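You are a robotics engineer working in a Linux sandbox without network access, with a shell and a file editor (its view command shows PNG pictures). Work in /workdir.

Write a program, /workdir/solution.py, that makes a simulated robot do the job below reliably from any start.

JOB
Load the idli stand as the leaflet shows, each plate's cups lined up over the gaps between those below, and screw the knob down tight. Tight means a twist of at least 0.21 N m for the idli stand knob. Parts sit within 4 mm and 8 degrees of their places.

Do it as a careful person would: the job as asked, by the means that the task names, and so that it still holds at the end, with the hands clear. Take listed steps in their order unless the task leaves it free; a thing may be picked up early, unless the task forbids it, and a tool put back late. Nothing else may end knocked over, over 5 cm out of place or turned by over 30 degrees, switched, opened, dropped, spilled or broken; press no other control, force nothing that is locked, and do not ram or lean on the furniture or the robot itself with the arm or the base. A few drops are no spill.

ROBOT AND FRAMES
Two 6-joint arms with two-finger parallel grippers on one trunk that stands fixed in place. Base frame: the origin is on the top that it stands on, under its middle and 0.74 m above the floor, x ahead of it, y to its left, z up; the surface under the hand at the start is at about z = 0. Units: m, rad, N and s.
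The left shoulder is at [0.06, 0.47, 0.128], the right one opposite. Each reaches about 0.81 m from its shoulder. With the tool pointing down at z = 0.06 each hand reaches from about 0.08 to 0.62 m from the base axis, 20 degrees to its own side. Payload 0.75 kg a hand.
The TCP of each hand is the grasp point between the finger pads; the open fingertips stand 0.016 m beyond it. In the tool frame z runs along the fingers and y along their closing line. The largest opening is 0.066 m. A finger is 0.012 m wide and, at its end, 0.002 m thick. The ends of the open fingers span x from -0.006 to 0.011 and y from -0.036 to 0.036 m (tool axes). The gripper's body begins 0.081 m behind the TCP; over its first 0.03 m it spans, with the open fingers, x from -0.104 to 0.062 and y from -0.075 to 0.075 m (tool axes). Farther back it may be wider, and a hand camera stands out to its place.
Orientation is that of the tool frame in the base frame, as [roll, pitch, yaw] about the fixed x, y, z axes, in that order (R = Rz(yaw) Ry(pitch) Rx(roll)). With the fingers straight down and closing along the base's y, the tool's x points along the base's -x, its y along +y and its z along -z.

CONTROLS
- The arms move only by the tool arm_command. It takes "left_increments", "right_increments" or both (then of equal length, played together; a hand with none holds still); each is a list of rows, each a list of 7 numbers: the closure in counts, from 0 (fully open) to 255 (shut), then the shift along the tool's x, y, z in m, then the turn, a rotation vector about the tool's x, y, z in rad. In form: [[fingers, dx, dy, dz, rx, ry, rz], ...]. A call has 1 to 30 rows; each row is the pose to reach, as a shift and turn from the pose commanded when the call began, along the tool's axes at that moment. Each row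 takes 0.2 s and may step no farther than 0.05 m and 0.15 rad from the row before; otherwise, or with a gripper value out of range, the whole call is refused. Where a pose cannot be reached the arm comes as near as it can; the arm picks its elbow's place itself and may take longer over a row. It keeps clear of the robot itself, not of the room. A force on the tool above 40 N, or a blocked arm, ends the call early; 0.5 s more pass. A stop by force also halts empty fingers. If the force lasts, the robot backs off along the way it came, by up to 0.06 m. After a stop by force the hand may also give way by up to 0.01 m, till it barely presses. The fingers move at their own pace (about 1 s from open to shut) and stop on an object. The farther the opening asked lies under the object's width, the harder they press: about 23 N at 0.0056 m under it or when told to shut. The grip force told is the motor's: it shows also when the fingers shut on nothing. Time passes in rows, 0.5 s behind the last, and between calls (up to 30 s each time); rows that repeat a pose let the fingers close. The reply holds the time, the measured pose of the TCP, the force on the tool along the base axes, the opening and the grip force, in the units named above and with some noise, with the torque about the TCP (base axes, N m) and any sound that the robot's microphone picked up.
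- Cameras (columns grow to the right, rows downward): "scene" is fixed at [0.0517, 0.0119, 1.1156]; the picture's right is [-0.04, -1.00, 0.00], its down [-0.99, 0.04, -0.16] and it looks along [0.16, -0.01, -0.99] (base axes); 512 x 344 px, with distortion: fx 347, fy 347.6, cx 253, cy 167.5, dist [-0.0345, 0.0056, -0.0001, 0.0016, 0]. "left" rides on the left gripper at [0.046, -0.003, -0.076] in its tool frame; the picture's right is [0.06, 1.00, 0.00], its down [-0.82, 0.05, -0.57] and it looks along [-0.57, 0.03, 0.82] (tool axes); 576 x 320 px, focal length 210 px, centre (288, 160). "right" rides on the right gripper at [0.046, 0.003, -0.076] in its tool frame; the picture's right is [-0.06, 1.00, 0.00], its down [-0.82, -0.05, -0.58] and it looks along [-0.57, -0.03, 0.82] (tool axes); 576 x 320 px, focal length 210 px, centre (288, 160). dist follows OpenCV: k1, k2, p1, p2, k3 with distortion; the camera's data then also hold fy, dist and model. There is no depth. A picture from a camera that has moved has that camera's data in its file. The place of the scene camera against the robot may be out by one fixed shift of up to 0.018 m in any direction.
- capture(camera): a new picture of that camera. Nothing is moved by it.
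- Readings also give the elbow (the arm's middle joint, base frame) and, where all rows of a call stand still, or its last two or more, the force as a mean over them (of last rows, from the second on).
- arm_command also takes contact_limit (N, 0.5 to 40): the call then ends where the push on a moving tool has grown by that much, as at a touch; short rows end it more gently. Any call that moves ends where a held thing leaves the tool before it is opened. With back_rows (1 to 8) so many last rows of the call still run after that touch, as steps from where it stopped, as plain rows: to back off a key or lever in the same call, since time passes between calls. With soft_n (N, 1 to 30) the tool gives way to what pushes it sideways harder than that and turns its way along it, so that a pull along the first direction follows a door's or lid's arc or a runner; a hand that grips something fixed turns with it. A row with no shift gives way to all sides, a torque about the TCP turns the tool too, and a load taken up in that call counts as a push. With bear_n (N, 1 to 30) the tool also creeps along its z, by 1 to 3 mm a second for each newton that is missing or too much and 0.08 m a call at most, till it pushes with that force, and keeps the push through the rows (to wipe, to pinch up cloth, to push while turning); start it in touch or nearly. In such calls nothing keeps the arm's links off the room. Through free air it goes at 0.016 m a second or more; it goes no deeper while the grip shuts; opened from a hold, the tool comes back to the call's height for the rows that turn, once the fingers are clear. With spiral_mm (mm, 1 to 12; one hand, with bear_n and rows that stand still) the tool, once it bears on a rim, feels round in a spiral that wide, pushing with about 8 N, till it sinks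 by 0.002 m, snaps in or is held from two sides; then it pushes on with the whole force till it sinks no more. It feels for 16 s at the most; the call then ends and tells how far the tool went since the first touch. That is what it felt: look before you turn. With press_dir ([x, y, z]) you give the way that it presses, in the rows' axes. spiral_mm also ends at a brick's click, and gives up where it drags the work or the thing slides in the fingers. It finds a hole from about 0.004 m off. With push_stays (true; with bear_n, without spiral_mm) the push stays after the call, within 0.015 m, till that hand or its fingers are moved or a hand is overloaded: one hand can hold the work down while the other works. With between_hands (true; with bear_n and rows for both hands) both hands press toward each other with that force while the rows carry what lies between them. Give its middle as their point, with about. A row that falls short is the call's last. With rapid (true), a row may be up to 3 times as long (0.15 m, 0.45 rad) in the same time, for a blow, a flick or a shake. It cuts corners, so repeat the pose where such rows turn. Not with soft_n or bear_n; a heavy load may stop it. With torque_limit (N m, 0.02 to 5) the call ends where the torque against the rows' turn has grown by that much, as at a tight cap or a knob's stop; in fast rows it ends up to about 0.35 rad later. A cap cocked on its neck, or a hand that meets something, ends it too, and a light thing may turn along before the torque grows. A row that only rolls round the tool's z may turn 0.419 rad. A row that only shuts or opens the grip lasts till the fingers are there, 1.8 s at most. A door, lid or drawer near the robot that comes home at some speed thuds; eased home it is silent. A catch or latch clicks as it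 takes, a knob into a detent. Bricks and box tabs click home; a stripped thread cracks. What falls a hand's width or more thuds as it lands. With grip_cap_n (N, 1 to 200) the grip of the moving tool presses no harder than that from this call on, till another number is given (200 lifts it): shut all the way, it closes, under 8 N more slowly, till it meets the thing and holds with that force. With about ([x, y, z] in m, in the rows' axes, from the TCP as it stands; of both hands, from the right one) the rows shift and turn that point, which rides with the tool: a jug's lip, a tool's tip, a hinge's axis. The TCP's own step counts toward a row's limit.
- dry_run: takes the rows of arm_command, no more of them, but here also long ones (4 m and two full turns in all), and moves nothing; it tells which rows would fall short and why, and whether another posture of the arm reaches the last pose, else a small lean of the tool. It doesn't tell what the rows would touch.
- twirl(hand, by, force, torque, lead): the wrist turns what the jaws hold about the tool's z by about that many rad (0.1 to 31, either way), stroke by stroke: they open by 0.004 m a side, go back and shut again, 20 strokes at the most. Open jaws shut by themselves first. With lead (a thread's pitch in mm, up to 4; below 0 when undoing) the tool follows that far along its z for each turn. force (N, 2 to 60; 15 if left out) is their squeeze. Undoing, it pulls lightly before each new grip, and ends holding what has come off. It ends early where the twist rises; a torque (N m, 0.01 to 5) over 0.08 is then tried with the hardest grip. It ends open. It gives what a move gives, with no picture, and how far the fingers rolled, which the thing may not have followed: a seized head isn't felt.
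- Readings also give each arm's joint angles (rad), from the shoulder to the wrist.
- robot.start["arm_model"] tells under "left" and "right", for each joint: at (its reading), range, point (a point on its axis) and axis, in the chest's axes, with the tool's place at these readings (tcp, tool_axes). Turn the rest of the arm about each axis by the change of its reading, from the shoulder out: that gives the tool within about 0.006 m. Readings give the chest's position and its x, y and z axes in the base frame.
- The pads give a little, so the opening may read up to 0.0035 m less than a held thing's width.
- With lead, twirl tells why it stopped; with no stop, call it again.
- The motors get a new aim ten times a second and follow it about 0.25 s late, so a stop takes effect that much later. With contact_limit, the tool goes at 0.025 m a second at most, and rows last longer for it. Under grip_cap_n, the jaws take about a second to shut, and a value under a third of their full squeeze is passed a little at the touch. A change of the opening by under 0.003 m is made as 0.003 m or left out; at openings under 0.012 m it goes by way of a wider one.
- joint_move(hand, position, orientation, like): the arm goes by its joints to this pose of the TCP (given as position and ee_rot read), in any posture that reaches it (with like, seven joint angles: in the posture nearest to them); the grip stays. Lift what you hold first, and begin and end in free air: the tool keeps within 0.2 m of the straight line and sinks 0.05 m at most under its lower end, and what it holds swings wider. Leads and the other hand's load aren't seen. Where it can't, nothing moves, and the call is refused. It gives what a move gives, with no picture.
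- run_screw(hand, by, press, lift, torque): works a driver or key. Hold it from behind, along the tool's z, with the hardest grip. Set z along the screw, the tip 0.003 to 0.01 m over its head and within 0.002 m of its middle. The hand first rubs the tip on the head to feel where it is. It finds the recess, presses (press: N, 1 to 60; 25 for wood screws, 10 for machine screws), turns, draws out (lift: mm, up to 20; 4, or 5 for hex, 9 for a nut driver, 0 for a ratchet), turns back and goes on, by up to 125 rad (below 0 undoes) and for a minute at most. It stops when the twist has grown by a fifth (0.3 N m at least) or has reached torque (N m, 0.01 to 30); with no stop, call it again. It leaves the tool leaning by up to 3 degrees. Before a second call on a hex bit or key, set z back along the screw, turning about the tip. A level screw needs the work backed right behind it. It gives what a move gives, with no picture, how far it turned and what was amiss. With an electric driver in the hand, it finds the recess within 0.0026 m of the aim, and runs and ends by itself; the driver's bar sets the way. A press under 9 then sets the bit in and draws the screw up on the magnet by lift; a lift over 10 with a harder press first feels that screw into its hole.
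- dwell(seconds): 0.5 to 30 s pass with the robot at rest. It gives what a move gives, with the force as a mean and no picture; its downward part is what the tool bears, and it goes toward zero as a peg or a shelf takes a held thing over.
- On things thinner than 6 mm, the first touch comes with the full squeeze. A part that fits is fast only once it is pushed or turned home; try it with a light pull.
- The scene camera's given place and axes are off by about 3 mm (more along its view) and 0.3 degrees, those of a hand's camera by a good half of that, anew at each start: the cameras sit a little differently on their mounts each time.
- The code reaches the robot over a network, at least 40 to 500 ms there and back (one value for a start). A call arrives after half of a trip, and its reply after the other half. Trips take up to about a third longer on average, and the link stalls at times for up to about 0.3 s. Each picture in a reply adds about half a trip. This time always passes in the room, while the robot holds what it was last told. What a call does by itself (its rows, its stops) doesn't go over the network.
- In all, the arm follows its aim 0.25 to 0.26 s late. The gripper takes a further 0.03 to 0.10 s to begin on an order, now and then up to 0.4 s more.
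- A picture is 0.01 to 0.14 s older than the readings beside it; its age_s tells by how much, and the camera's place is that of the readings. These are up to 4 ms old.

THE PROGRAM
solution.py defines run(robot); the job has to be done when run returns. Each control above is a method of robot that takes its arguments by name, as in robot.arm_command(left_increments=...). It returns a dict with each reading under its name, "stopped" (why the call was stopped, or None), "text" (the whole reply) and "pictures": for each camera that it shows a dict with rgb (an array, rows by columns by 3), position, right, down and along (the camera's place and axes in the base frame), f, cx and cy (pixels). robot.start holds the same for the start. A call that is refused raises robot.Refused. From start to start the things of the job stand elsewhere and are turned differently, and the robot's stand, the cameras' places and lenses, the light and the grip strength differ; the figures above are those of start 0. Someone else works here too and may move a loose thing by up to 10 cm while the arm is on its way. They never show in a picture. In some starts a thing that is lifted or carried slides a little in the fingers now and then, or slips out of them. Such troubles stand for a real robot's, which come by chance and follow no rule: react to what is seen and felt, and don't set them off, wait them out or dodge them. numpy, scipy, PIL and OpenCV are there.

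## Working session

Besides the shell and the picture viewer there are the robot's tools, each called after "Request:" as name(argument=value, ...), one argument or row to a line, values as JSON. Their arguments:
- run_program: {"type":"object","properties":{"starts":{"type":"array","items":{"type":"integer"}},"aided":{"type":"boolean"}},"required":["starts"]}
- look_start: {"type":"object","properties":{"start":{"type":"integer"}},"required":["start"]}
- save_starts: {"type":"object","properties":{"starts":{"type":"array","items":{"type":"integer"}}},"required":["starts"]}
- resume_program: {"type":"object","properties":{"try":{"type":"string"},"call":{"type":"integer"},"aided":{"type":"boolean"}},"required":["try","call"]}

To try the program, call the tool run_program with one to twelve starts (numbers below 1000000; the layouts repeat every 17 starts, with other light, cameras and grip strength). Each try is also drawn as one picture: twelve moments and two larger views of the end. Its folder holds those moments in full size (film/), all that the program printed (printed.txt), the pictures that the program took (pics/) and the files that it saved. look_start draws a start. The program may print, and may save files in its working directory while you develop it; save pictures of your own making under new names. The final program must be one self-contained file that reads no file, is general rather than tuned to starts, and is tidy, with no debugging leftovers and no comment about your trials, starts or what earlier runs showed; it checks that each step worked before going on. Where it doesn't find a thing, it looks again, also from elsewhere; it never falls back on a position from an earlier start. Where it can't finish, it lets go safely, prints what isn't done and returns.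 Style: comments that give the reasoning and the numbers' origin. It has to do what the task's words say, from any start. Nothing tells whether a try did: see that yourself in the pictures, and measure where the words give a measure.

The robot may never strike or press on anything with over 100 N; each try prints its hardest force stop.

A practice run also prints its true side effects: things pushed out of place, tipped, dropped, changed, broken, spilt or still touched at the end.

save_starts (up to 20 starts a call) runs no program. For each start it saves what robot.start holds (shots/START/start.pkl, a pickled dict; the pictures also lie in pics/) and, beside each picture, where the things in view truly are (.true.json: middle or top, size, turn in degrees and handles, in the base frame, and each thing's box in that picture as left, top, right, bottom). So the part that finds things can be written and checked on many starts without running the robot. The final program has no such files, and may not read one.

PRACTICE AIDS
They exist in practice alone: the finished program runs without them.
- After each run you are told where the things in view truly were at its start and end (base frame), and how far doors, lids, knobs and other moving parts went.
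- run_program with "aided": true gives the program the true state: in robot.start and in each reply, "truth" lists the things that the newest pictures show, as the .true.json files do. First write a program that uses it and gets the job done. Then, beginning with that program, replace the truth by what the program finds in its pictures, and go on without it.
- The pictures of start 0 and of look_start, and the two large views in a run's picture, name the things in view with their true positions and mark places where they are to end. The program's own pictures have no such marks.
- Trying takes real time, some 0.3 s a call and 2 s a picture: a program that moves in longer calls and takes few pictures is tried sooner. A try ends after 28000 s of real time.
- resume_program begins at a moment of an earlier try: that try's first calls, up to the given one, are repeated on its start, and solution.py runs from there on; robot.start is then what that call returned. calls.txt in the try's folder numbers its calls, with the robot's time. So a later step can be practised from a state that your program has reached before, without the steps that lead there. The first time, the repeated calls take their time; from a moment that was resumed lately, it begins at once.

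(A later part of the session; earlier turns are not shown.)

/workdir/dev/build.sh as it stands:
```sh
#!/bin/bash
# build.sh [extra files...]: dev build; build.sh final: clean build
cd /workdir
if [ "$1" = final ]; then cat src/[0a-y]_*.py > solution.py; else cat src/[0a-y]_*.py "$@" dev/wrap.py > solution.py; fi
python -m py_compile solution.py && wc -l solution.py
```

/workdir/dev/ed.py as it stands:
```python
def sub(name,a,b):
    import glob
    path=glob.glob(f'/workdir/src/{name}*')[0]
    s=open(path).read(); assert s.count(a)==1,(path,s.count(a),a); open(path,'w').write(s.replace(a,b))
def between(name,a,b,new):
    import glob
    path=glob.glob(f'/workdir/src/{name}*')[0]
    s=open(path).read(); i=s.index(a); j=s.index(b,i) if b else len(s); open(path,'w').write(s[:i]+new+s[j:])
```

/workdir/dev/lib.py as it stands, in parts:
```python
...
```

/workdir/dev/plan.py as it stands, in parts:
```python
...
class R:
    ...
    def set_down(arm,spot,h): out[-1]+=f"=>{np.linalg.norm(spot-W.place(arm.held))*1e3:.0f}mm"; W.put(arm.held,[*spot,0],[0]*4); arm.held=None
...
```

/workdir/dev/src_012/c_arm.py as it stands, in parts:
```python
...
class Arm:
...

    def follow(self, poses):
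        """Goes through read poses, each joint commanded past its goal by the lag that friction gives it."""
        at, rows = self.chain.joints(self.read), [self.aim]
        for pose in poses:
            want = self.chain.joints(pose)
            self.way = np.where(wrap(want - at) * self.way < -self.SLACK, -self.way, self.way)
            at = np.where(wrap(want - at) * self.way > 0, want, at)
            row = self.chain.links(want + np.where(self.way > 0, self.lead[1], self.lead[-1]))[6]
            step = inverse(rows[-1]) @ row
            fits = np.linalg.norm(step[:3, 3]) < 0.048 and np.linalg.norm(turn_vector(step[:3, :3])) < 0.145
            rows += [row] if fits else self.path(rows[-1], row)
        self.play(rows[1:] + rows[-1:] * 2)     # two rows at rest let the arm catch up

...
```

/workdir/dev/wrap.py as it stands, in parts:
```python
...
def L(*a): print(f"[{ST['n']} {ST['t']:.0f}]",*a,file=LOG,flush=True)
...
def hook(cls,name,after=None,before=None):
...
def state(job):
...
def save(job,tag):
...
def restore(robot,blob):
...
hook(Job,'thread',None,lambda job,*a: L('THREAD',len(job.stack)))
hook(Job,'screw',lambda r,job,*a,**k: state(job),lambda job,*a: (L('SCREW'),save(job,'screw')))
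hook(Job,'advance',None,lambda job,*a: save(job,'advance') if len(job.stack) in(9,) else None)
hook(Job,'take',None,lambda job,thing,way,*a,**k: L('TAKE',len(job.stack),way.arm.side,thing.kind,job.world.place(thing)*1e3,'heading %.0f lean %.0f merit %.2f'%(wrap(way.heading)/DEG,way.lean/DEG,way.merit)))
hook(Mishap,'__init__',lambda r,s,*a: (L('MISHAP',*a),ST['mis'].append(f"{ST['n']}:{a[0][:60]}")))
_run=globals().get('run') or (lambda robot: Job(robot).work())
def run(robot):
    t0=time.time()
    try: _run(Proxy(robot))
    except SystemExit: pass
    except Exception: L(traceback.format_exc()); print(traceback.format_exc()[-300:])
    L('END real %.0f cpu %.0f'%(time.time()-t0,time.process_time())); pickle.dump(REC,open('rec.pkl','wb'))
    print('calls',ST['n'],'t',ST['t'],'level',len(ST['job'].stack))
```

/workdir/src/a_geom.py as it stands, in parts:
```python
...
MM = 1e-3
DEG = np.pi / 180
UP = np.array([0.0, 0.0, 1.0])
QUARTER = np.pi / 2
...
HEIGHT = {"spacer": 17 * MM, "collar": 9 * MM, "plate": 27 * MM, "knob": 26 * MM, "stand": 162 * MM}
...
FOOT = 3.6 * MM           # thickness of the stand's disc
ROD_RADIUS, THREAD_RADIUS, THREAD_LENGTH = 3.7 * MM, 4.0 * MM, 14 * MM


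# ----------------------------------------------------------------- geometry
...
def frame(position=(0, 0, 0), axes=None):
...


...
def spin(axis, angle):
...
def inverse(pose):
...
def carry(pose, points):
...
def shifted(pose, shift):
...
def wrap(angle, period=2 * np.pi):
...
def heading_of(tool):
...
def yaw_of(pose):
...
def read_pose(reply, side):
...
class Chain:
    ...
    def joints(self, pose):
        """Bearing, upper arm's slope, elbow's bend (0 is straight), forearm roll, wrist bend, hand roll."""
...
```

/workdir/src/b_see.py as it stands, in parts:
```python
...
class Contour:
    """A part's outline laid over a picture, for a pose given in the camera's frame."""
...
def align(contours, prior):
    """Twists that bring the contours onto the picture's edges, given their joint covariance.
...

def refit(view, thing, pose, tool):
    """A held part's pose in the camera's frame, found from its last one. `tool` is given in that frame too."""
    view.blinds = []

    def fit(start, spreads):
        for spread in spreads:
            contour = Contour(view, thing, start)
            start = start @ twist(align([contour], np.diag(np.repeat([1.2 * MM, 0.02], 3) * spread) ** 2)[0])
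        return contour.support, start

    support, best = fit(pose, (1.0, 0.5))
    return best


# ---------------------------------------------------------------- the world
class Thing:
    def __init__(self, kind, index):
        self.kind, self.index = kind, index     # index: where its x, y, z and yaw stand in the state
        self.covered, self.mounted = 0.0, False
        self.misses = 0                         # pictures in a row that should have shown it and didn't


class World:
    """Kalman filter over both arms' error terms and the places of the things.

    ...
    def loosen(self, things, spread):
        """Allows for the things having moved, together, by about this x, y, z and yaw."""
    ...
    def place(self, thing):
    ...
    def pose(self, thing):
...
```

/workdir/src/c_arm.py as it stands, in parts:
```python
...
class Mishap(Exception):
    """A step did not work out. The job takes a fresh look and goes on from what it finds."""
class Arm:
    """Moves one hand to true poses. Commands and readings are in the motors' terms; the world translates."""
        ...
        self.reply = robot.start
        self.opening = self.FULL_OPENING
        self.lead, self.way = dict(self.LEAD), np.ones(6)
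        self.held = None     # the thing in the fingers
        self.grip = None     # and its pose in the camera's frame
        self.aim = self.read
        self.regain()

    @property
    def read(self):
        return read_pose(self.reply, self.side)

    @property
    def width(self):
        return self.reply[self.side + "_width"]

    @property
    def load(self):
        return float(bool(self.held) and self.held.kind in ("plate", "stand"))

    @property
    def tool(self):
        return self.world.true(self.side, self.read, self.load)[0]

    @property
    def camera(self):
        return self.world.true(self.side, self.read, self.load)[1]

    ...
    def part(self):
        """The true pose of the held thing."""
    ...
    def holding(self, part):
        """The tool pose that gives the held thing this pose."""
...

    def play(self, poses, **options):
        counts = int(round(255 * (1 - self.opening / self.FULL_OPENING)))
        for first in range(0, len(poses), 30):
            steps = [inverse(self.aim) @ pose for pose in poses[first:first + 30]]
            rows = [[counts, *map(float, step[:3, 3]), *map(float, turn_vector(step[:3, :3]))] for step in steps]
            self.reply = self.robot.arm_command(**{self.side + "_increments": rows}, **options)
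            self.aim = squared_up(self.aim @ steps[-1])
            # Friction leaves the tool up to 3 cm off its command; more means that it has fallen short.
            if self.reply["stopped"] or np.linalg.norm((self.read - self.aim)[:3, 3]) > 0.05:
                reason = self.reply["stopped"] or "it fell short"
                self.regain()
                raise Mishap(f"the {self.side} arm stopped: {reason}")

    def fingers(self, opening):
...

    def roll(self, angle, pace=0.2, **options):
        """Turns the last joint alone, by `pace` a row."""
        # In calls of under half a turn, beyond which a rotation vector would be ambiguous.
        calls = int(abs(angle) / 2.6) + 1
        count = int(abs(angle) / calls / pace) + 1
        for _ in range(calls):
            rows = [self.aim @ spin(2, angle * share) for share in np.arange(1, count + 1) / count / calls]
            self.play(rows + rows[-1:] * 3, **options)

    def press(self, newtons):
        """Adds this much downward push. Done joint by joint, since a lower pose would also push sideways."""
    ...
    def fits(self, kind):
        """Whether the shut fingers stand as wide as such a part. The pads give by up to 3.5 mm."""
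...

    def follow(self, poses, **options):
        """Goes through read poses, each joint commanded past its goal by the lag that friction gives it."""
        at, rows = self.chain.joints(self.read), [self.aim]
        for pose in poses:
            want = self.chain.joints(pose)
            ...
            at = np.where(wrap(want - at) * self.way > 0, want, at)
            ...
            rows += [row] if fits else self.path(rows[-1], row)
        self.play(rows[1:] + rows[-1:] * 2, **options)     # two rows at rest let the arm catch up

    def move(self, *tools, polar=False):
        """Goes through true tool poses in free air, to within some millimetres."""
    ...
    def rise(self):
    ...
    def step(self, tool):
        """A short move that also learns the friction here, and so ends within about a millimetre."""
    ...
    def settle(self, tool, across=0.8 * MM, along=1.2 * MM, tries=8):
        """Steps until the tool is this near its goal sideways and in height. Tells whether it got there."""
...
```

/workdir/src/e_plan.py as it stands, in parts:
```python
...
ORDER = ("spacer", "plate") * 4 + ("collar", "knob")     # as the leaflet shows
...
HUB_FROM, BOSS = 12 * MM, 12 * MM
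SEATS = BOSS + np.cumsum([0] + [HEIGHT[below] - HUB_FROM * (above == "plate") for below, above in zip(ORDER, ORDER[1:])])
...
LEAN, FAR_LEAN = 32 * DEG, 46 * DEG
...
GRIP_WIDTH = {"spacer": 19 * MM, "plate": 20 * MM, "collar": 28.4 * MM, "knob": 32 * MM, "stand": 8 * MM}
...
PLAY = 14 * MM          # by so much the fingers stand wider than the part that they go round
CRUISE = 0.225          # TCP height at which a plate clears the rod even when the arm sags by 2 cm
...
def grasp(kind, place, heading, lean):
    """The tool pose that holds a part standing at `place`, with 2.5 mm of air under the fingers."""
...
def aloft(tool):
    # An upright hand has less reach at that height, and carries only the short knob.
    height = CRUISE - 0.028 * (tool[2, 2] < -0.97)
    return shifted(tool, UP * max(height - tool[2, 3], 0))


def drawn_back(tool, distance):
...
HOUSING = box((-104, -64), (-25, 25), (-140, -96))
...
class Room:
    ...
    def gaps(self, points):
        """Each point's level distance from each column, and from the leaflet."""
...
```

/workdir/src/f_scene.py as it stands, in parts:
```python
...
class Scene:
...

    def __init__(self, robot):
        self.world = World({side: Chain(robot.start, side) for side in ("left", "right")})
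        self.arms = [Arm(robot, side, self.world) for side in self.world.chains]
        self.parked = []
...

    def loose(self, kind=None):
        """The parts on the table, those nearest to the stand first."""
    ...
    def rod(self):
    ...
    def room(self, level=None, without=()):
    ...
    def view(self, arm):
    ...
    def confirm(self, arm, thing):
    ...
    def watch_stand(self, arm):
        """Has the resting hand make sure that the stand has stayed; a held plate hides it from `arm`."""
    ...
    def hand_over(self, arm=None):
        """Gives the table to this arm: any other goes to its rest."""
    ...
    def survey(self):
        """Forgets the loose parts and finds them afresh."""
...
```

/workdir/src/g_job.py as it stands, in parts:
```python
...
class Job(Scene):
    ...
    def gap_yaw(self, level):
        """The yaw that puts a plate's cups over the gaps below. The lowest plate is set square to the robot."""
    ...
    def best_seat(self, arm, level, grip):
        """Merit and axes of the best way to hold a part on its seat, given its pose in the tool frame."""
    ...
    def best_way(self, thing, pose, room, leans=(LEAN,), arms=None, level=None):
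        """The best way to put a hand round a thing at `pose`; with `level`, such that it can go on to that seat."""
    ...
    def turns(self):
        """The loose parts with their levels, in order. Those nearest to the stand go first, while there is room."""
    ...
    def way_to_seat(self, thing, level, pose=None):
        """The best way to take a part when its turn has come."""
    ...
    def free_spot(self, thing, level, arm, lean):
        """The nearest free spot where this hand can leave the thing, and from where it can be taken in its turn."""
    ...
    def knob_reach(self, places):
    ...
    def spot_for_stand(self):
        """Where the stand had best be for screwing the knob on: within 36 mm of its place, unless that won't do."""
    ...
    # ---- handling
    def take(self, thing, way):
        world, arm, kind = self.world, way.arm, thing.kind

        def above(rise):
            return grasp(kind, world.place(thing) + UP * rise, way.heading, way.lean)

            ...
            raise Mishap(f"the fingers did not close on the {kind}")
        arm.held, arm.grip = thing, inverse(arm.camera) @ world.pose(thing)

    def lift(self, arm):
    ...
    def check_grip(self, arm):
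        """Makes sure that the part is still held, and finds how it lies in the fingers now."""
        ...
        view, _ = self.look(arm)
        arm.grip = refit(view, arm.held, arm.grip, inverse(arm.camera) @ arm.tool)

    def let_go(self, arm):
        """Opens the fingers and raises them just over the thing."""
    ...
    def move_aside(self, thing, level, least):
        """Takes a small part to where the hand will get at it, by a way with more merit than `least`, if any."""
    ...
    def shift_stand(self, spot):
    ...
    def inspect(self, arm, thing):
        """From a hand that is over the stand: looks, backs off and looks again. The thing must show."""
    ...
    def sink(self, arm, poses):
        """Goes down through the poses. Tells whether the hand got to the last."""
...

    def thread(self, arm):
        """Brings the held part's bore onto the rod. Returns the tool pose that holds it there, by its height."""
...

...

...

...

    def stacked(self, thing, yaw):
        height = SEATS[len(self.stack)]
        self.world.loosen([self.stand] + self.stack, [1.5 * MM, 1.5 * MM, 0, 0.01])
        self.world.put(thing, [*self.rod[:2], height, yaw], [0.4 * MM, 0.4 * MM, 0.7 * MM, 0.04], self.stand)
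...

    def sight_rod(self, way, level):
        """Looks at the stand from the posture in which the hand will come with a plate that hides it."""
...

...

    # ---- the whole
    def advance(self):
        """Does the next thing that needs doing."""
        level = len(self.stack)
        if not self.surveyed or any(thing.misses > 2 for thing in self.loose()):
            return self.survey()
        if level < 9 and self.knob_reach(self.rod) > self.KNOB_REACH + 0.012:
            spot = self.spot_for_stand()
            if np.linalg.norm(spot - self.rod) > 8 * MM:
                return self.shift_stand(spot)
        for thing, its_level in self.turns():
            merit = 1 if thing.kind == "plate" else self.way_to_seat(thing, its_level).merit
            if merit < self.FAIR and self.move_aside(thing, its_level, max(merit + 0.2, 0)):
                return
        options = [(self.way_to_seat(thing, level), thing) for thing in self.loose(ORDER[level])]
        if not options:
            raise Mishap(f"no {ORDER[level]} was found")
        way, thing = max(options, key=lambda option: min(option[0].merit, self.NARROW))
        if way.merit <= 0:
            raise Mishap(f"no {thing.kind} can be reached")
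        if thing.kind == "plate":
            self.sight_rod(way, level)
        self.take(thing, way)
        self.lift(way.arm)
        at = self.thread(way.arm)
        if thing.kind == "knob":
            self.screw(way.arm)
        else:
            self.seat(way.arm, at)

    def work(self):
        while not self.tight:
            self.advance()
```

```bash
cd /workdir && grep -v "  step\| look\|fingers\|roll -" runs/020_start5/trace.txt | cut -c1-240 | sed 's/| pl 0.049[^|]*| pl 0.081[^|]*//' | tail -75
```

```text
[88 980]  roll 0.30 None [244.6  38.  171.4] [ 2.  -1.1 -0.4] T 0.06 w 0.0294 q5 0.304 aim -0.297 st [0.246, 0.033] y-103 | pl 0.017 y-11 | pl 0.113 y-146 | co 0.14 y113 | kn 0.149 y151
[89 982]  roll 0.30 None [244.8  38.1 171.4] [0.3 3.2 0.3] T 0.07 w 0.0294 q5 0.003 aim 0.003 st [0.246, 0.034] y-103 | pl 0.017 y-11 | pl 0.113 y-146 | co 0.14 y113 | kn 0.149 y133
[94 987] KNOB [244.07  36.23 148.34] rod [244.2   36.28   0.  ] yaw -55.476420003736045
[100 996]  roll 0.30 None [243.8  35.7 171.1] [-5.6 16.   8.5] T 0.07 w 0.0294 q5 2.105 aim -2.092 st [0.246, 0.033] y-103 | pl 0.017 y-11 | pl 0.113 y-146 | co 0.14 y113 | kn 0.149 y118
[101 998]  roll 0.30 None [243.8  35.8 171. ] [-2.9  7.  13.3] T 0.07 w 0.0294 q5 1.796 aim -1.792 st [0.247, 0.033] y-103 | pl 0.017 y-11 | pl 0.113 y-146 | co 0.14 y113 | kn 0.149 y101
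[102 999]  roll 0.30 None [243.8  36.1 171. ] [-7.7 15.6  9.5] T 0.06 w 0.0294 q5 1.496 aim -1.492 st [0.247, 0.033] y-103 | pl 0.017 y-11 | pl 0.113 y-146 | co 0.14 y113 | kn 0.149 y84
[103 1001]  roll 0.30 None [243.8  36.4 170.8] [-4.5 10.5 13.8] T 0.08 w 0.0294 q5 1.197 aim -1.192 st [0.247, 0.033] y-104 | pl 0.017 y-11 | pl 0.113 y-146 | co 0.14 y113 | kn 0.149 y67
[104 1003]  roll 0.30 None [244.1  36.9 170.7] [-6.2 17.   8.1] T 0.02 w 0.0294 q5 0.895 aim -0.892 st [0.247, 0.033] y-104 | pl 0.017 y-12 | pl 0.113 y-147 | co 0.14 y112 | kn 0.149 y50
[105 1005]  roll 0.30 None [244.8  37.7 170.3] [-3.5 13.7 10.2] T 0.11 w 0.0294 q5 0.597 aim -0.592 st [0.248, 0.033] y-104 | pl 0.017 y-12 | pl 0.113 y-147 | co 0.14 y112 | kn 0.149 y34
[106 1007]  roll 0.30 None [245.5  37.9 170. ] [-1.7  7.  14.1] T 0.06 w 0.0294 q5 0.298 aim -0.292 st [0.248, 0.033] y-104 | pl 0.017 y-12 | pl 0.113 y-148 | co 0.14 y110 | kn 0.149 y17
[107 1009]  roll 0.30 None [246.   37.9 170. ] [ 1.5  1.8 17. ] T 0.07 w 0.0294 q5 -0.002 aim 0.008 st [0.248, 0.032] y-104 | pl 0.017 y-13 | pl 0.113 y-149 | co 0.14 y110 | kn 0.149 y1
[112 1014] KNOB [245.34  35.28 148.58] rod [245.48  35.33   0.  ] yaw -57.77321620514858
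[119 1024]  roll 0.30 None [246.3  35.2 170.2] [ 1.2 -1.4 15.7] T 0.13 w 0.0294 q5 2.105 aim -2.093 st [0.248, 0.032] y-104 | pl 0.017 y-13 | pl 0.113 y-149 | co 0.14 y110 | kn 0.149 y-14
[120 1026]  roll 0.30 None [245.8  35.1 169.9] [ 0.6  0.  13.9] T 0.23 w 0.0291 q5 1.806 aim -1.793 st [0.248, 0.032] y-105 | pl 0.017 y-13 | pl 0.113 y-149 | co 0.14 y109 | kn 0.149 y-29
[121 1026] yaw -57.75953825324117
[122 1028]  roll 0.30 None [245.6  35.2 169.5] [-2.   4.9 10.9] T 0.35 w 0.0294 q5 1.518 aim -1.493 st [0.249, 0.032] y-105 | pl 0.017 y-13 | pl 0.113 y-150 | co 0.14 y109 | kn 0.149 y-43
[123 1028] yaw -58.41246523388783
[124 1030]  roll 0.30 None [245.6  35.4 169.4] [-4.2  9.6  6.6] T 0.39 w 0.0294 q5 1.223 aim -1.193 st [0.249, 0.032] y-106 | pl 0.017 y-14 | pl 0.113 y-151 | co 0.14 y108 | kn 0.149 y-57
[125 1030] yaw -59.59007665398007
[126 1032]  roll 0.30 None [245.5  36.  168.7] [-2.8  6.8 10.1] T 0.36 w 0.0298 q5 0.913 aim -0.893 st [0.252, 0.031] y-109 | pl 0.017 y-18 | pl 0.113 y-154 | co 0.14 y104 | kn 0.149 y-62
[127 1032] yaw -64.1206326648563
[128 1034]  roll 0.30 None [247.8  37.3 168. ] [-4.5 13.7  5. ] T 0.24 w 0.0278 q5 0.614 aim -0.593 st [0.257, 0.029] y-115 | pl 0.017 y-23 | pl 0.113 y-160 | co 0.14 y98 | kn 0.149 y-68
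[129 1034] yaw -69.49705943625838
[130 1036]  roll 0.30 None [250.6  37.7 167.9] [-1.5  8.7  7. ] T 0.34 w 0.0269 q5 0.316 aim -0.293 st [0.26, 0.025] y-120 | pl 0.017 y-28 | pl 0.113 y-165 | co 0.14 y93 | kn 0.149 y-73
[131 1036] yaw -74.53572935837012
[132 1038]  roll 0.30 None [252.2  39.5 168.2] [ 4.1 -0.3 16.1] T 0.17 w 0.0234 q5 0.003 aim 0.007 st [0.259, 0.022] y-126 | pl 0.017 y-34 | pl 0.049 y-80 | pl 0.08 y144 | pl 0.113 y-171 | co 0.14 y87 | kn 0.149 y-79
[133 1038] yaw -80.85759585434332
[138 1044] KNOB [257.16  24.77 148.29] rod [257.28  24.81   0.  ] yaw -80.85870005890436
[144 1053]  roll 0.30 None [254.3  23.4 171.7] [ 2.9 -8.9  5.3] T 0.02 w 0.0 q5 2.068 aim -2.062 st [0.266, 0.04] y-117 | pl 0.017 y-25 | pl 0.113 y-162 | co 0.14 y96 | kn 0.149 y-71
[145 1054]  roll 0.30 None [253.   23.3 171.5] [ 1.  -6.9  5.5] T 0.02 w 0.0 q5 1.768 aim -1.762 st [0.266, 0.04] y-117 | pl 0.017 y-25 | pl 0.113 y-162 | co 0.14 y96 | kn 0.149 y-71
[146 1056]  roll 0.30 None [251.   23.  171.3] [-0.9 -3.8  3.3] T 0.06 w 0.0 q5 1.466 aim -1.462 st [0.266, 0.04] y-117 | pl 0.017 y-25 | pl 0.113 y-162 | co 0.14 y96 | kn 0.149 y-71
[147 1058]  roll 0.30 None [250.2  22.7 170.7] [-0.2 -7.3  5.2] T 0.06 w 0.0 q5 1.169 aim -1.162 st [0.266, 0.04] y-117 | pl 0.017 y-25 | pl 0.113 y-162 | co 0.14 y96 | kn 0.149 y-70
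[148 1060]  roll 0.30 None [251.3  23.4 170.8] [-6.   9.5 -3.3] T 0.06 w 0.0 q5 0.864 aim -0.862 st [0.266, 0.04] y-117 | pl 0.017 y-25 | pl 0.113 y-162 | co 0.14 y96 | kn 0.149 y-70
[149 1062]  roll 0.30 None [252.8  24.3 171.1] [-1.9 -3.3  4.2] T 0.01 w 0.0 q5 0.564 aim -0.562 st [0.266, 0.04] y-117 | pl 0.017 y-25 | pl 0.113 y-162 | co 0.14 y96 | kn 0.149 y-70
[150 1064]  roll 0.30 None [252.6  24.1 170.8] [  4.4 -14.2   9.6] T 0.06 w 0.0 q5 0.265 aim -0.262 st [0.266, 0.04] y-117 | pl 0.017 y-25 | pl 0.113 y-162 | co 0.14 y96 | kn 0.149 y-70
[151 1066]  roll 0.30 None [249.4  23.1 170.6] [-4.8  2.1 -0.4] T 0.08 w 0.0 q5 -0.033 aim 0.038 st [0.267, 0.04] y-117 | pl 0.017 y-25 | pl 0.113 y-162 | co 0.14 y96 | kn 0.149 y-70
[156 1071] KNOB [257.16  24.77 148.29] rod [257.28  24.81   0.  ] yaw -80.85870005890436
[164 1082]  roll 0.30 None [250.2  20.8 166.3] [-1.1 -4.5 11.2] T 0.03 w 0.0 q5 2.098 aim -2.095 st [0.264, 0.039] y-122 | pl 0.017 y-31 | pl 0.113 y-168 | co 0.14 y91 | kn 0.149 y-76
[165 1084]  roll 0.30 None [248.4  20.5 164.8] [-10.3  12.5   0. ] T 0.08 w 0.0 q5 1.801 aim -1.795 st [0.264, 0.039] y-122 | pl 0.017 y-31 | pl 0.113 y-168 | co 0.14 y91 | kn 0.149 y-76
[166 1086]  roll 0.30 None [245.6  19.6 163.9] [-3.8 -4.7  8.9] T 0.17 w 0.0 q5 1.508 aim -1.495 st [0.264, 0.039] y-122 | pl 0.017 y-31 | pl 0.113 y-167 | co 0.14 y91 | kn 0.149 y-76
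[167 1086] yaw -80.85870005890436
[168 1088]  roll 0.30 None [243.7  19.7 164.1] [-13.4  15.9  -1. ] T 0.16 w 0.0 q5 1.206 aim -1.195 st [0.265, 0.038] y-121 | pl 0.017 y-30 | pl 0.049 y-76 | pl 0.08 y149 | pl 0.112 y-167 | co 0.14 y92 | kn 0.149 y-75
[169 1088] yaw -77.4933778386458
[170 1090]  roll 0.30 None [243.7  18.8 163.6] [-13.8  16.1  -1.7] T 0.1 w 0.0 q5 0.902 aim -0.895 st [0.266, 0.035] y-119 | pl 0.017 y-27 | pl 0.113 y-164 | co 0.14 y95 | kn 0.149 y-72
[171 1092]  roll 0.30 None [246.3  18.9 163.2] [-6.6  1.5  5. ] T -0.03 w 0.0 q5 0.599 aim -0.595 st [0.267, 0.035] y-118 | pl 0.017 y-26 | pl 0.113 y-163 | co 0.14 y95 | kn 0.149 y-71
[172 1094]  roll 0.30 None [247.9  19.3 162.6] [-7.8  7.3  2.9] T 0.05 w 0.0 q5 0.3 aim -0.295 st [0.267, 0.035] y-118 | pl 0.017 y-26 | pl 0.113 y-163 | co 0.14 y95 | kn 0.149 y-71
[173 1096]  roll 0.30 None [245.1  18.9 162.5] [-8.2  3.5  4.5] T 0.2 w 0.0 q5 0.009 aim 0.005 st [0.267, 0.035] y-118 | pl 0.017 y-26 | pl 0.112 y-163 | co 0.14 y95 | kn 0.149 y-71
[174 1096] yaw -72.7666209346547
[179 1101] KNOB [264.66  39.29 148.71] rod [264.78  39.33   0.  ] yaw -73.11821121894485
[187 1112]  roll 0.30 None [265.7  39.6 171.7] [  5.6 -14.3  10.7] T 0.42 w 0.031 q5 2.093 aim -2.063 st [0.268, 0.038] y-130 | pl 0.017 y-38 | pl 0.113 y-175 | co 0.14 y83 | kn 0.149 y-84
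[188 1112] yaw -73.11641877355477
[189 1115]  roll 0.30 None [261.4  38.5 171.7] [-0.1 -7.4  7.1] T 0.19 w 0.0291 q5 1.777 aim -1.763 st [0.268, 0.038] y-131 | pl 0.017 y-40 | pl 0.113 y-177 | co 0.14 y82 | kn 0.149 y-86
[190 1115] yaw -73.1156189667228
[191 1117]  roll 0.30 None [263.9  40.4 171.4] [-2.2 -0.4  2.6] T 0.32 w 0.0288 q5 1.485 aim -1.463 st [0.273, 0.04] y-139 | pl 0.017 y-47 | pl 0.113 y176 | co 0.14 y74 | kn 0.149 y-94
[192 1117] yaw -73.1156189667228
[193 1119]  roll 0.30 None [261.   40.8 171.2] [  2.4 -11.   13.1] T 0.08 w 0.0243 q5 1.169 aim -1.163 st [0.275, 0.038] y-139 | pl 0.017 y-47 | pl 0.113 y176 | co 0.14 y74 | kn 0.149 y-94
[194 1121] TEXT arm_command ['stopped in row 6 (left hand): the held thing left the tool; the commanded pose is now the measured one']
[195 1122] MISHAP the left arm stopped: stopped in row 6 (left hand): the held thing left the tool; the commanded pose is now the measured one
[195 1122] Traceback (most recent call last):
  File "solution.py", line 1465, in run
    try: _run(Proxy(robot))
         ~~~~^^^^^^^^^^^^^^
  File "solution.py", line 1334, in run
    arm.roll(.3,.1)
    ~~~~~~~~^^^^^^^
  File "solution.py", line 1379, in g
    r=f(*a,**k)
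  File "solution.py", line 591, in roll
    self.play(rows + rows[-1:] * 3, **options)
    ~~~~~~~~~^^^^^^^^^^^^^^^^^^^^^^^^^^^^^^^^^
  File "solution.py", line 578, in play
    raise Mishap(f"the {self.side} arm stopped: {reason}")
<run_path>.Mishap: the left arm stopped: stopped in row 6 (left hand): the held thing left the tool; the commanded pose is now the measured one

[195 1122] END real 305 cpu 3
```

```bash
cd /workdir && cat > dev/tq.py <<'EOF'
import pickle,sys,glob
exec(''.join(open(f).read() for f in sorted(glob.glob('/workdir/src/[a-c]_*.py'))))
R=pickle.load(open(glob.glob(f'runs/{sys.argv[1]}*/rec.pkl')[0],'rb'))
for n in range(int(sys.argv[2]),int(sys.argv[3])+1):
    name,kw,o=R[n]
    if name!='arm_command': continue
    s='left' if 'left_increments' in kw else 'right'
    if abs(kw[s+'_increments'][-1][6])<.05: continue
    rd=read_pose(o,s); T=np.array(o[s+'_ft_torque']); t={x['name']:x['yaw'] for x in o.get('truth',[])}
    print(n,'%.2f'%kw[s+'_increments'][-1][6],'Tz %.2f'%T[2],'along %.3f'%(-T@rd[:3,2]),'w',o[s+'_width'],'f',o[s+'_finger_force'],'rel',(t.get('idli stand knob',0)-t.get('idli stand',0))%360,'st',t.get('idli stand'))
EOF
python dev/tq.py 020 60 133; grep -h "fingers . 0.000" runs/01[25]*/trace.txt runs/00[67]*/trace.txt 2>/dev/null | awk '{print $NF}' | sort -n | uniq -c | tr '\n' ' '; grep "roll 4.8" runs/020_start5/trace.txt | cut -c1-130
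```

```text
64 0.30 Tz 0.05 along 0.053 w 0.0298 f 24.4 rel 130.0 st -103.0
65 0.30 Tz 0.09 along 0.093 w 0.0298 f 24.4 rel 113.0 st -103.0
66 0.30 Tz 0.07 along 0.073 w 0.0298 f 23.8 rel 96.0 st -103.0
67 0.30 Tz 0.07 along 0.073 w 0.0294 f 24.0 rel 79.0 st -103.0
68 0.30 Tz 0.04 along 0.041 w 0.0294 f 24.0 rel 62.0 st -103.0
69 0.30 Tz 0.05 along 0.053 w 0.0294 f 24.1 rel 45.0 st -103.0
70 0.30 Tz 0.04 along 0.045 w 0.0294 f 24.2 rel 28.0 st -103.0
71 0.30 Tz 0.09 along 0.094 w 0.0294 f 23.3 rel 11.0 st -103.0
75 -2.41 Tz 0.02 along 0.020 w 0.0496 f 0.0 rel 11.0 st -103.0
82 0.30 Tz 0.08 along 0.082 w 0.0298 f 24.1 rel 355.0 st -103.0
83 0.30 Tz 0.06 along 0.060 w 0.0298 f 23.9 rel 338.0 st -103.0
84 0.30 Tz 0.07 along 0.070 w 0.0298 f 23.9 rel 321.0 st -103.0
85 0.30 Tz 0.05 along 0.047 w 0.0294 f 23.9 rel 304.0 st -103.0
86 0.30 Tz 0.05 along 0.050 w 0.0294 f 24.1 rel 288.0 st -103.0
87 0.30 Tz 0.06 along 0.060 w 0.0294 f 24.1 rel 270.0 st -103.0
88 0.30 Tz 0.06 along 0.063 w 0.0294 f 23.4 rel 254.0 st -103.0
89 0.30 Tz 0.07 along 0.073 w 0.0294 f 23.4 rel 236.0 st -103.0
93 -2.40 Tz -0.03 along -0.032 w 0.0496 f 0.0 rel 236.0 st -103.0
100 0.30 Tz 0.07 along 0.073 w 0.0294 f 23.7 rel 221.0 st -103.0
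101 0.30 Tz 0.07 along 0.068 w 0.0294 f 24.4 rel 204.0 st -103.0
102 0.30 Tz 0.06 along 0.058 w 0.0294 f 23.9 rel 187.0 st -103.0
103 0.30 Tz 0.08 along 0.080 w 0.0294 f 24.3 rel 171.0 st -104.0
104 0.30 Tz 0.02 along 0.020 w 0.0294 f 23.8 rel 154.0 st -104.0
105 0.30 Tz 0.11 along 0.112 w 0.0294 f 23.7 rel 138.0 st -104.0
106 0.30 Tz 0.06 along 0.062 w 0.0294 f 23.8 rel 121.0 st -104.0
107 0.30 Tz 0.07 along 0.073 w 0.0294 f 24.5 rel 105.0 st -104.0
111 -2.41 Tz -0.04 along -0.042 w 0.0502 f 0.1 rel 105.0 st -104.0
119 0.30 Tz 0.13 along 0.133 w 0.0294 f 24.2 rel 90.0 st -104.0
120 0.30 Tz 0.23 along 0.233 w 0.0291 f 23.6 rel 76.0 st -105.0
122 0.30 Tz 0.35 along 0.350 w 0.0294 f 23.8 rel 62.0 st -105.0
124 0.30 Tz 0.39 along 0.388 w 0.0294 f 23.8 rel 49.0 st -106.0
126 0.30 Tz 0.36 along 0.360 w 0.0298 f 23.9 rel 47.0 st -109.0
128 0.30 Tz 0.24 along 0.240 w 0.0278 f 24.4 rel 47.0 st -115.0
130 0.30 Tz 0.34 along 0.341 w 0.0269 f 23.9 rel 47.0 st -120.0
132 0.30 Tz 0.17 along 0.167 w 0.0234 f 24.0 rel 47.0 st -126.0
      1 23.6       2 23.7       2 23.8       1 23.9       1 24.1       2 24.2       1 24.3       1 24.8 [3 850]  roll 4.80 None [249.4  34.4 174.9] [-3.7 14.8  1.8] T 0.03 w 0.0294 q5 -2.391 aim 2.398 st [0.249, 0.032] y-100 | pl 0.01
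[18 874]  roll 4.80 None [247.1  35.4 173.9] [ 2.5 -5.6  0.3] T 0.1 w 0.0294 q5 -2.403 aim 2.413 st [0.248, 0.032] y-101 | pl 0.01
[33 898]  roll 4.80 None [246.6  36.2 172.9] [-3.2  6.2 -2.5] T 0.05 w 0.0294 q5 -2.395 aim 2.402 st [0.246, 0.033] y-103 | pl 0.0
```

```bash
cd /workdir && python - <<'EOF'
exec(open('dev/ed.py').read())
between('b_','def refit(','# ---------------------------------------------------------------- the world','''def refit(view, thing, pose, tool):
    """A held part's pose in the camera's frame, found from its last one, and the share of its outline that fits.

    `tool` is given in that frame too.
    """
    view.blinds = []

    def fit(start, spreads):
        for spread in spreads:
            contour = Contour(view, thing, start)
            if len(contour.rows) < 8:
                return 0.0, start
            start = start @ twist(align([contour], np.diag(np.repeat([1.2 * MM, 0.02], 3) * spread) ** 2)[0])
        return contour.support, start

    near = fit(pose, (1.0, 0.5))
    # It may have slid along the pads, or swung between them. A wide search can be misled, so it has to win clearly.
    pads = tool @ frame(UP * 8 * MM)
    far = max((fit(pads @ spin(1, swing * DEG) @ inverse(pads) @ pose, (3.0, 1.0, 0.5)) for swing in (0, -7, 7, -15, 15)),
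              key=lambda option: option[0])
    return far if far[0] > near[0] + 0.15 else near


''')
sub('c_','''            self.play(rows + rows[-1:] * 3, **options)''','''            self.play(rows + rows[-1:] * 2)''')
sub('c_','''def roll(self, angle, pace=0.2, **options):''','''def roll(self, angle, pace=0.21):''')
sub('c_','''    @property
    def load(self):''','''    @property
    def twist(self):
        """The torque against a clockwise turn of an upright hand, with the wrist's own friction in it."""
        return -self.read[:3, 2] @ self.reply[self.side + "_ft_torque"]

    @property
    def rolled(self):
        """The last joint's commanded angle."""
        return self.chain.joints(self.aim)[5]

    @property
    def load(self):''')
sub('c_','def play(self, poses, **options):','def play(self, poses):')
sub('c_','_increments": rows}, **options)','_increments": rows})')
sub('c_','def follow(self, poses, **options):','def follow(self, poses):')
sub('c_','rows[-1:] * 2, **options)     #','rows[-1:] * 2)     #')
sub('e_','''    # An upright hand has less reach at that height, and carries only the short knob.
    height = CRUISE - 0.028 * (tool[2, 2] < -0.97)''','''    # An upright hand has less reach at that height, and has only the knob to carry or to clear.
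    height = CRUISE - 0.015 * (tool[2, 2] < -0.97)''')
sub('g_','''        arm.grip = refit(view, arm.held, arm.grip, inverse(arm.camera) @ arm.tool)
''','''        support, grip = refit(view, arm.held, arm.grip, inverse(arm.camera) @ arm.tool)
        if support < 0.35:     # a held part shows 0.5 to 0.9 of its outline
            raise Mishap(f"the {arm.held.kind} does not lie as it should in the fingers")
        arm.grip = grip
''')
between('g_','    def thread(self, arm):','    def stacked(self','''    def on_rod(self, arm):
        """A function that gives the tool pose for the held part at a height on the rod, turned as it is to end."""
        merit, axes = self.best_seat(arm, len(self.stack), inverse(arm.tool) @ arm.part)
        if merit <= 0:
            raise Mishap(f"the {arm.held.kind} has slid too far in the fingers")
        return lambda height: arm.holding(frame(self.rod + UP * height, axes))

    def thread(self, arm):
        """Brings the held part's bore onto the rod. Returns `on_rod`'s function, with the offset that did it."""
        kind, centred, aside = arm.held.kind, self.on_rod(arm), self.SEARCH[0]
        over = HEIGHT["stand"] - HUB_FROM * (kind == "plate")     # where the bore meets the rod's tip

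        def at(height):
            return shifted(centred(height), aside)

        arm.move(drawn_back(aloft(at(over + 16 * MM)), 0.11), polar=True)
        self.check_grip(arm)
        self.watch_stand(arm)
        arm.move(aloft(at(over + 16 * MM)))
        arm.step(at(over + 14 * MM))
        for aside in self.SEARCH:
            self.check_grip(arm)
            arm.step(at(over + 9 * MM))
            arm.step(at(over + 5 * MM))
            self.check_grip(arm)
            arm.settle(at(over + 3 * MM), along=1.5 * MM)
            depths = (0, 2 * MM, COUNTERBORE - MM) if kind == "knob" else (0, 3 * MM, 7 * MM)
            if self.sink(arm, [at(over - depth) for depth in depths]):
                arm.held.mounted = True
                return at
            arm.move(at(over + 12 * MM))
        raise Mishap(f"the {kind} did not find the rod")

    def seat(self, arm, at):
        """Guides a threaded part down to its seat and leaves it there."""
        thing, level = arm.held, len(self.stack)
        # At the lowest seat the hand's housing would meet the rod's tip, so that spacer drops the last bit.
        housing = carry(at(SEATS[level]), HOUSING)
        end = SEATS[level] + max(HEIGHT["stand"] - housing[:, 2].min(), 0.5 * MM)
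        heights = np.arange(arm.part[2, 3] - 8 * MM, end + 7 * MM, -14 * MM)
        if not self.sink(arm, (at(height) for height in (*heights, end + 4 * MM))):
            raise Mishap(f"the {thing.kind} did not go down the rod")
        self.check_grip(arm)
        if not self.sink(arm, [at(end + 2 * MM), at(end)]):
            raise Mishap(f"the {thing.kind} did not reach its seat")
        self.stacked(thing, yaw_of(arm.part))
        self.let_go(arm)
        self.inspect(arm, thing)

''')
sub('g_','''    def stacked(self, thing, yaw):
        height = SEATS[len(self.stack)]
''','''    def stacked(self, thing, yaw):
        height = HEIGHT["stand"] - COUNTERBORE if thing.kind == "knob" else SEATS[len(self.stack)]
''')
sub('a_','''3.7 * MM, 4.0 * MM, 14 * MM
''','''3.7 * MM, 4.0 * MM, 14 * MM
COUNTERBORE = 5.5 * MM    # the knob slips this far over the rod before its thread begins
''')
between('g_','    def sight_rod(self','    # ---- the whole','''    def turn_plate(self):
        """Lifts the top plate just off its seat and puts it back with its cups over the gaps."""
        plate = self.stack.pop()
        way = self.best_way(plate, self.world.pose(plate), self.room(without=[plate]), level=len(self.stack))
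        self.stack.append(plate)
        self.take(plate, way)
        self.stack.pop()
        way.arm.step(shifted(way.arm.tool, UP * 5 * MM))
        self.seat(way.arm, self.on_rod(way.arm))

    def sight_rod(self, arm):
        """Looks at the stand from the posture in which the hand will come with a plate that hides it."""
        self.hand_over(arm)
        heading = np.arctan2(*(self.rod - arm.chain.shoulder)[1::-1])
        arm.move(drawn_back(aloft(grasp("spacer", self.rod, heading, LEAN)), 0.08), polar=True)
        self.confirm(arm, self.marker)

    # ---- the knob
    def follow_stand(self, arm):
        """Turning the knob walks the stand by a millimetre or two. Returns the angle that it has turned clockwise."""
        yaw = self.world.yaw(self.marker)
        self.world.loosen([self.stand] + self.stack, [2 * MM, 2 * MM, 0, 0.05])
        self.world.loosen(self.stack[-1:], [0, 0, 0.5 * MM, 0])
        self.confirm(arm, self.marker)
        return yaw - self.world.yaw(self.marker)

    def stroke(self, arm):
        """Turns the gripped knob as far as the wrist goes or till it resists, and lets go. Returns the twist felt."""
        twists = [0.0, 0.0]
        arm.press(self.PRESS)
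        while arm.rolled < self.ROLL - 0.05 and np.mean(twists[-2:]) < self.TWIST:
            # Once the knob bears on the collar, its twist grows by 0.04 N m in a tenth of a radian.
            bearing = twists[-1] > 0.08
            arm.roll(min(0.1 if bearing else 0.4, self.ROLL - arm.rolled))
            twists.append(arm.twist - self.WRIST_FRICTION)
            # More turning is no use once the stand goes round too or the knob works out of the fingers.
            if not arm.fits("knob") or bearing and self.follow_stand(arm) > 2.5 * DEG:
                break
        arm.press(-self.PRESS)
        arm.fingers(GRIP_WIDTH["knob"] + 1.3 * PLAY)
        self.follow_stand(arm)
        return np.convolve(twists, [0.5, 0.5]).max()     # two readings together, for their noise of 0.02 N m

    def screw_down(self, arm):
        """With the fingers shut on the knob: runs it down stroke by stroke, and tightens it."""
        knob, world = self.stack[-1], self.world
        for _ in range(16):     # it takes 8 strokes: the pitch is 1.25 mm
            twist = self.stroke(arm)
            seated = world.place(knob)[2] < SEATS[-1] + 2.5 * MM
            if twist > self.LEAST_TWIST:
                break
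            # Back by whole eighths of a turn, at which the knob's flats meet the pads again.
            arm.roll(-np.pi / 4 * int((arm.rolled + self.ROLL) / (np.pi / 4)), 0.4)
            self.confirm(arm, knob)
            tool = grasp("knob", self.rod + UP * world.place(knob)[2], heading_of(arm.tool), 0.0)
            # The last step goes down, so that the joints' friction takes nothing from the push.
            arm.step(shifted(tool, UP * 3 * MM))
            arm.settle(tool, along=1.5 * MM, tries=4)
            arm.fingers(0.0)
            if not arm.fits("knob"):
                raise Mishap("the fingers did not close on the knob")
        else:
            raise Mishap("the knob did not get tight")
        if not seated:
            raise Mishap("the knob binds above the collar")
        self.tight = True
        arm.fingers(Arm.FULL_OPENING)
        arm.rise()

''')
between('g_','    # ---- the whole',None,'''    # ---- the whole
    def advance(self):
        """Does the next thing that needs doing."""
        level, world = len(self.stack), self.world
        if not self.surveyed or any(thing.misses > 2 for thing in self.loose()):
            return self.survey()
        if level == len(ORDER):
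            way = self.best_way(self.stack[-1], world.pose(self.stack[-1]), self.room(), [0.0])
            self.close_on(self.stack[-1], way)
            return self.screw_down(way.arm)
        if level > 2 and ORDER[level - 1] == "plate":
            # Half the 8 degrees allowed: the rest is for the measurement and the tightening.
            if abs(wrap(world.yaw(self.stack[-1]) - self.gap_yaw(level - 1), QUARTER)) > 4 * DEG:
                return self.turn_plate()
        if level < 9 and self.knob_reach(self.rod) > self.KNOB_REACH + 0.012:
            spot = self.spot_for_stand()
            if np.linalg.norm(spot - self.rod) > 8 * MM:
                return self.shift_stand(spot)
        for thing, its_level in self.turns():
            merit = 1 if thing.kind == "plate" else self.way_to_seat(thing, its_level).merit
            if merit < self.FAIR and self.move_aside(thing, its_level, max(merit + 0.2, 0)):
                return
        options = [(self.way_to_seat(thing, level), thing) for thing in self.loose(ORDER[level])]
        if not options:
            raise Mishap(f"no {ORDER[level]} was found")
        way, thing = max(options, key=lambda option: min(option[0].merit, self.NARROW))
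        if way.merit <= 0:
            raise Mishap(f"no {thing.kind} can be reached")
        arm = way.arm
        if thing.kind == "plate":
            self.sight_rod(arm)
        self.take(thing, way)
        self.lift(arm)
        at = self.thread(arm)
        if thing.kind == "knob":
            self.stacked(thing, 0.0)
            arm.held = None
            return self.screw_down(arm)
        self.seat(arm, at)

    def recover(self):
        """Empties the hands without harm and gets them clear, so that everything can be looked for again."""
        self.surveyed = False
        for arm in self.arms:
            thing = arm.held
            if thing and thing.mounted:
                self.stacked(thing, yaw_of(arm.part))
            elif thing and thing is not self.stand and arm.fits(thing.kind):
                arm.rise()
                goal = self.free_spot(thing, len(self.stack), arm, LEAN * (thing.kind != "knob"))
                if goal:
                    self.set_down(arm, *goal)
            arm.held = None
            arm.fingers(max(arm.opening, min(arm.width + PLAY, Arm.FULL_OPENING)))
            arm.rise()

    def work(self):
        setbacks, shaken = 0, False
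        while not self.tight and setbacks < 8:
            try:
                if shaken:
                    self.recover()
                    shaken = False
                self.advance()
            except Mishap as mishap:
                print(f"Trying again: {mishap}.")
                setbacks, shaken = setbacks + 1, True
        self.hand_over()
''')
sub('g_','''    def take(self, thing, way):
        world,''','''    def close_on(self, thing, way):
        world,''')
sub('g_','''        arm.held, arm.grip = thing, inverse(arm.camera) @ world.pose(thing)
''','''
    def take(self, thing, way):
        self.close_on(thing, way)
        way.arm.held, way.arm.grip = thing, inverse(way.arm.camera) @ self.world.pose(thing)
''')
sub('g_','''
    def __init__(self, robot):
        super()''','''    ROLL = 2.4     # the knob is turned between this and its negative; the wrist's stops are at 3.05
    # The stand alone slips round at under 0.2 N m. This push adds half as much again, and the pads still hold it.
    PRESS = 7.0
    # 0.21 N m is asked for. The fingers and the stand give way at about 0.33.
    TWIST, LEAST_TWIST, WRIST_FRICTION = 0.26, 0.24, 0.035

    def __init__(self, robot):
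        super()''')
s=open('dev/wrap.py').read()
s=s.replace("hook(Job,'screw',","hook(Job,'screw_down',").replace("hook(Job,'take',","hook(Job,'close_on',")
s=s.replace("hook(Mishap,","hook(Job,'stroke',lambda r,job,arm: L('STROKE twist %.3f knob'%r,job.world.place(job.stack[-1])*1e3,'yaw %.1f'%(job.world.yaw(job.marker)/DEG)))\nhook(Job,'recover',None,lambda job: (L('RECOVER'),state(job),save(job,'recover')))\nhook(Mishap,")
s=s.replace("if len(job.stack) in(9,) else None","if len(job.stack) in(9,) or not job.surveyed and job.stand else None")
s=s.replace("print('calls',ST['n'],'t',ST['t'],'level',len(ST['job'].stack))","print('calls',ST['n'],'t',ST['t'],'level',len(ST['job'].stack),'tight',ST['job'].tight)")
open('dev/wrap.py','w').write(s)
EOF
cat > dev/x2.py <<'EOF'

def run(robot):
    job=restore(robot,open('/workdir/runs/015_start5/state_0476_advance.pkl','rb').read())
    job.work()
EOF
dev/build.sh dev/x2.py; python dev/plan.py 2>&1 | tail -20 | cut -c1-200
```

```text
1575 solution.py
Traceback (most recent call last):
  File "/workdir/dev/plan.py", line 31, in <module>
    if not J.tight: J.advance()
                    ~~~~~~~~~^^
  File "<string>", line 377, in advance
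  File "<string>", line 318, in screw_down
  File "<string>", line 300, in stroke
  File "<string>", line 118, in press
  File "<string>", line 91, in play
AttributeError: 'R' object has no attribute 'arm_command'
```

Request:
resume_program(
  try="runs/015_start5",
  call=476,
  aided=true,
)

```text
start 5: the program ran to its end; ended at 1051 s after 248 calls; force stops 0; side effects: none; picture: runs/021_start5/film.png
truly, at the start (base frame, m): idli stand middle [0.248, 0.034, 0.081], turned -93.0 degrees; plate spacer middle [0.37, 0.045, 0.009], turned -161.0 degrees; filled idli plate middle [0.358, 0.27, 0.014], turned -98.0 degrees; plate spacer middle [0.144, 0.05, 0.009], turned -139.0 degrees; filled idli plate middle [0.34, -0.154, 0.014], turned -104.0 degrees; plate spacer middle [0.405, 0.12, 0.009], turned -44.0 degrees; filled idli plate middle [0.189, 0.308, 0.014], turned -95.0 degrees; plate spacer middle [0.109, -0.25, 0.009], turned 115.0 degrees; filled idli plate middle [0.234, -0.321, 0.014], turned -93.0 degrees; locking collar middle [0.122, 0.156, 0.005], turned -118.0 degrees; idli stand knob middle [0.141, -0.018, 0.013], turned -73.0 degrees; idli stand leaflet middle [0.568, 0.015, 0.133], turned -89.0 degrees
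truly, at the end (base frame, m): idli stand middle [0.249, 0.031, 0.081], turned -95.0 degrees; filled idli plate middle [0.249, 0.03, 0.062], turned -48.0 degrees; filled idli plate middle [0.249, 0.031, 0.03], turned -3.0 degrees; filled idli plate middle [0.249, 0.03, 0.094], turned 177.0 degrees; filled idli plate middle [0.25, 0.031, 0.126], turned -138.0 degrees; locking collar middle [0.25, 0.031, 0.144], turned 120.0 degrees; idli stand knob middle [0.249, 0.031, 0.162], turned -12.0 degrees
calls 248 t 1051.0 level 10 tight True
```

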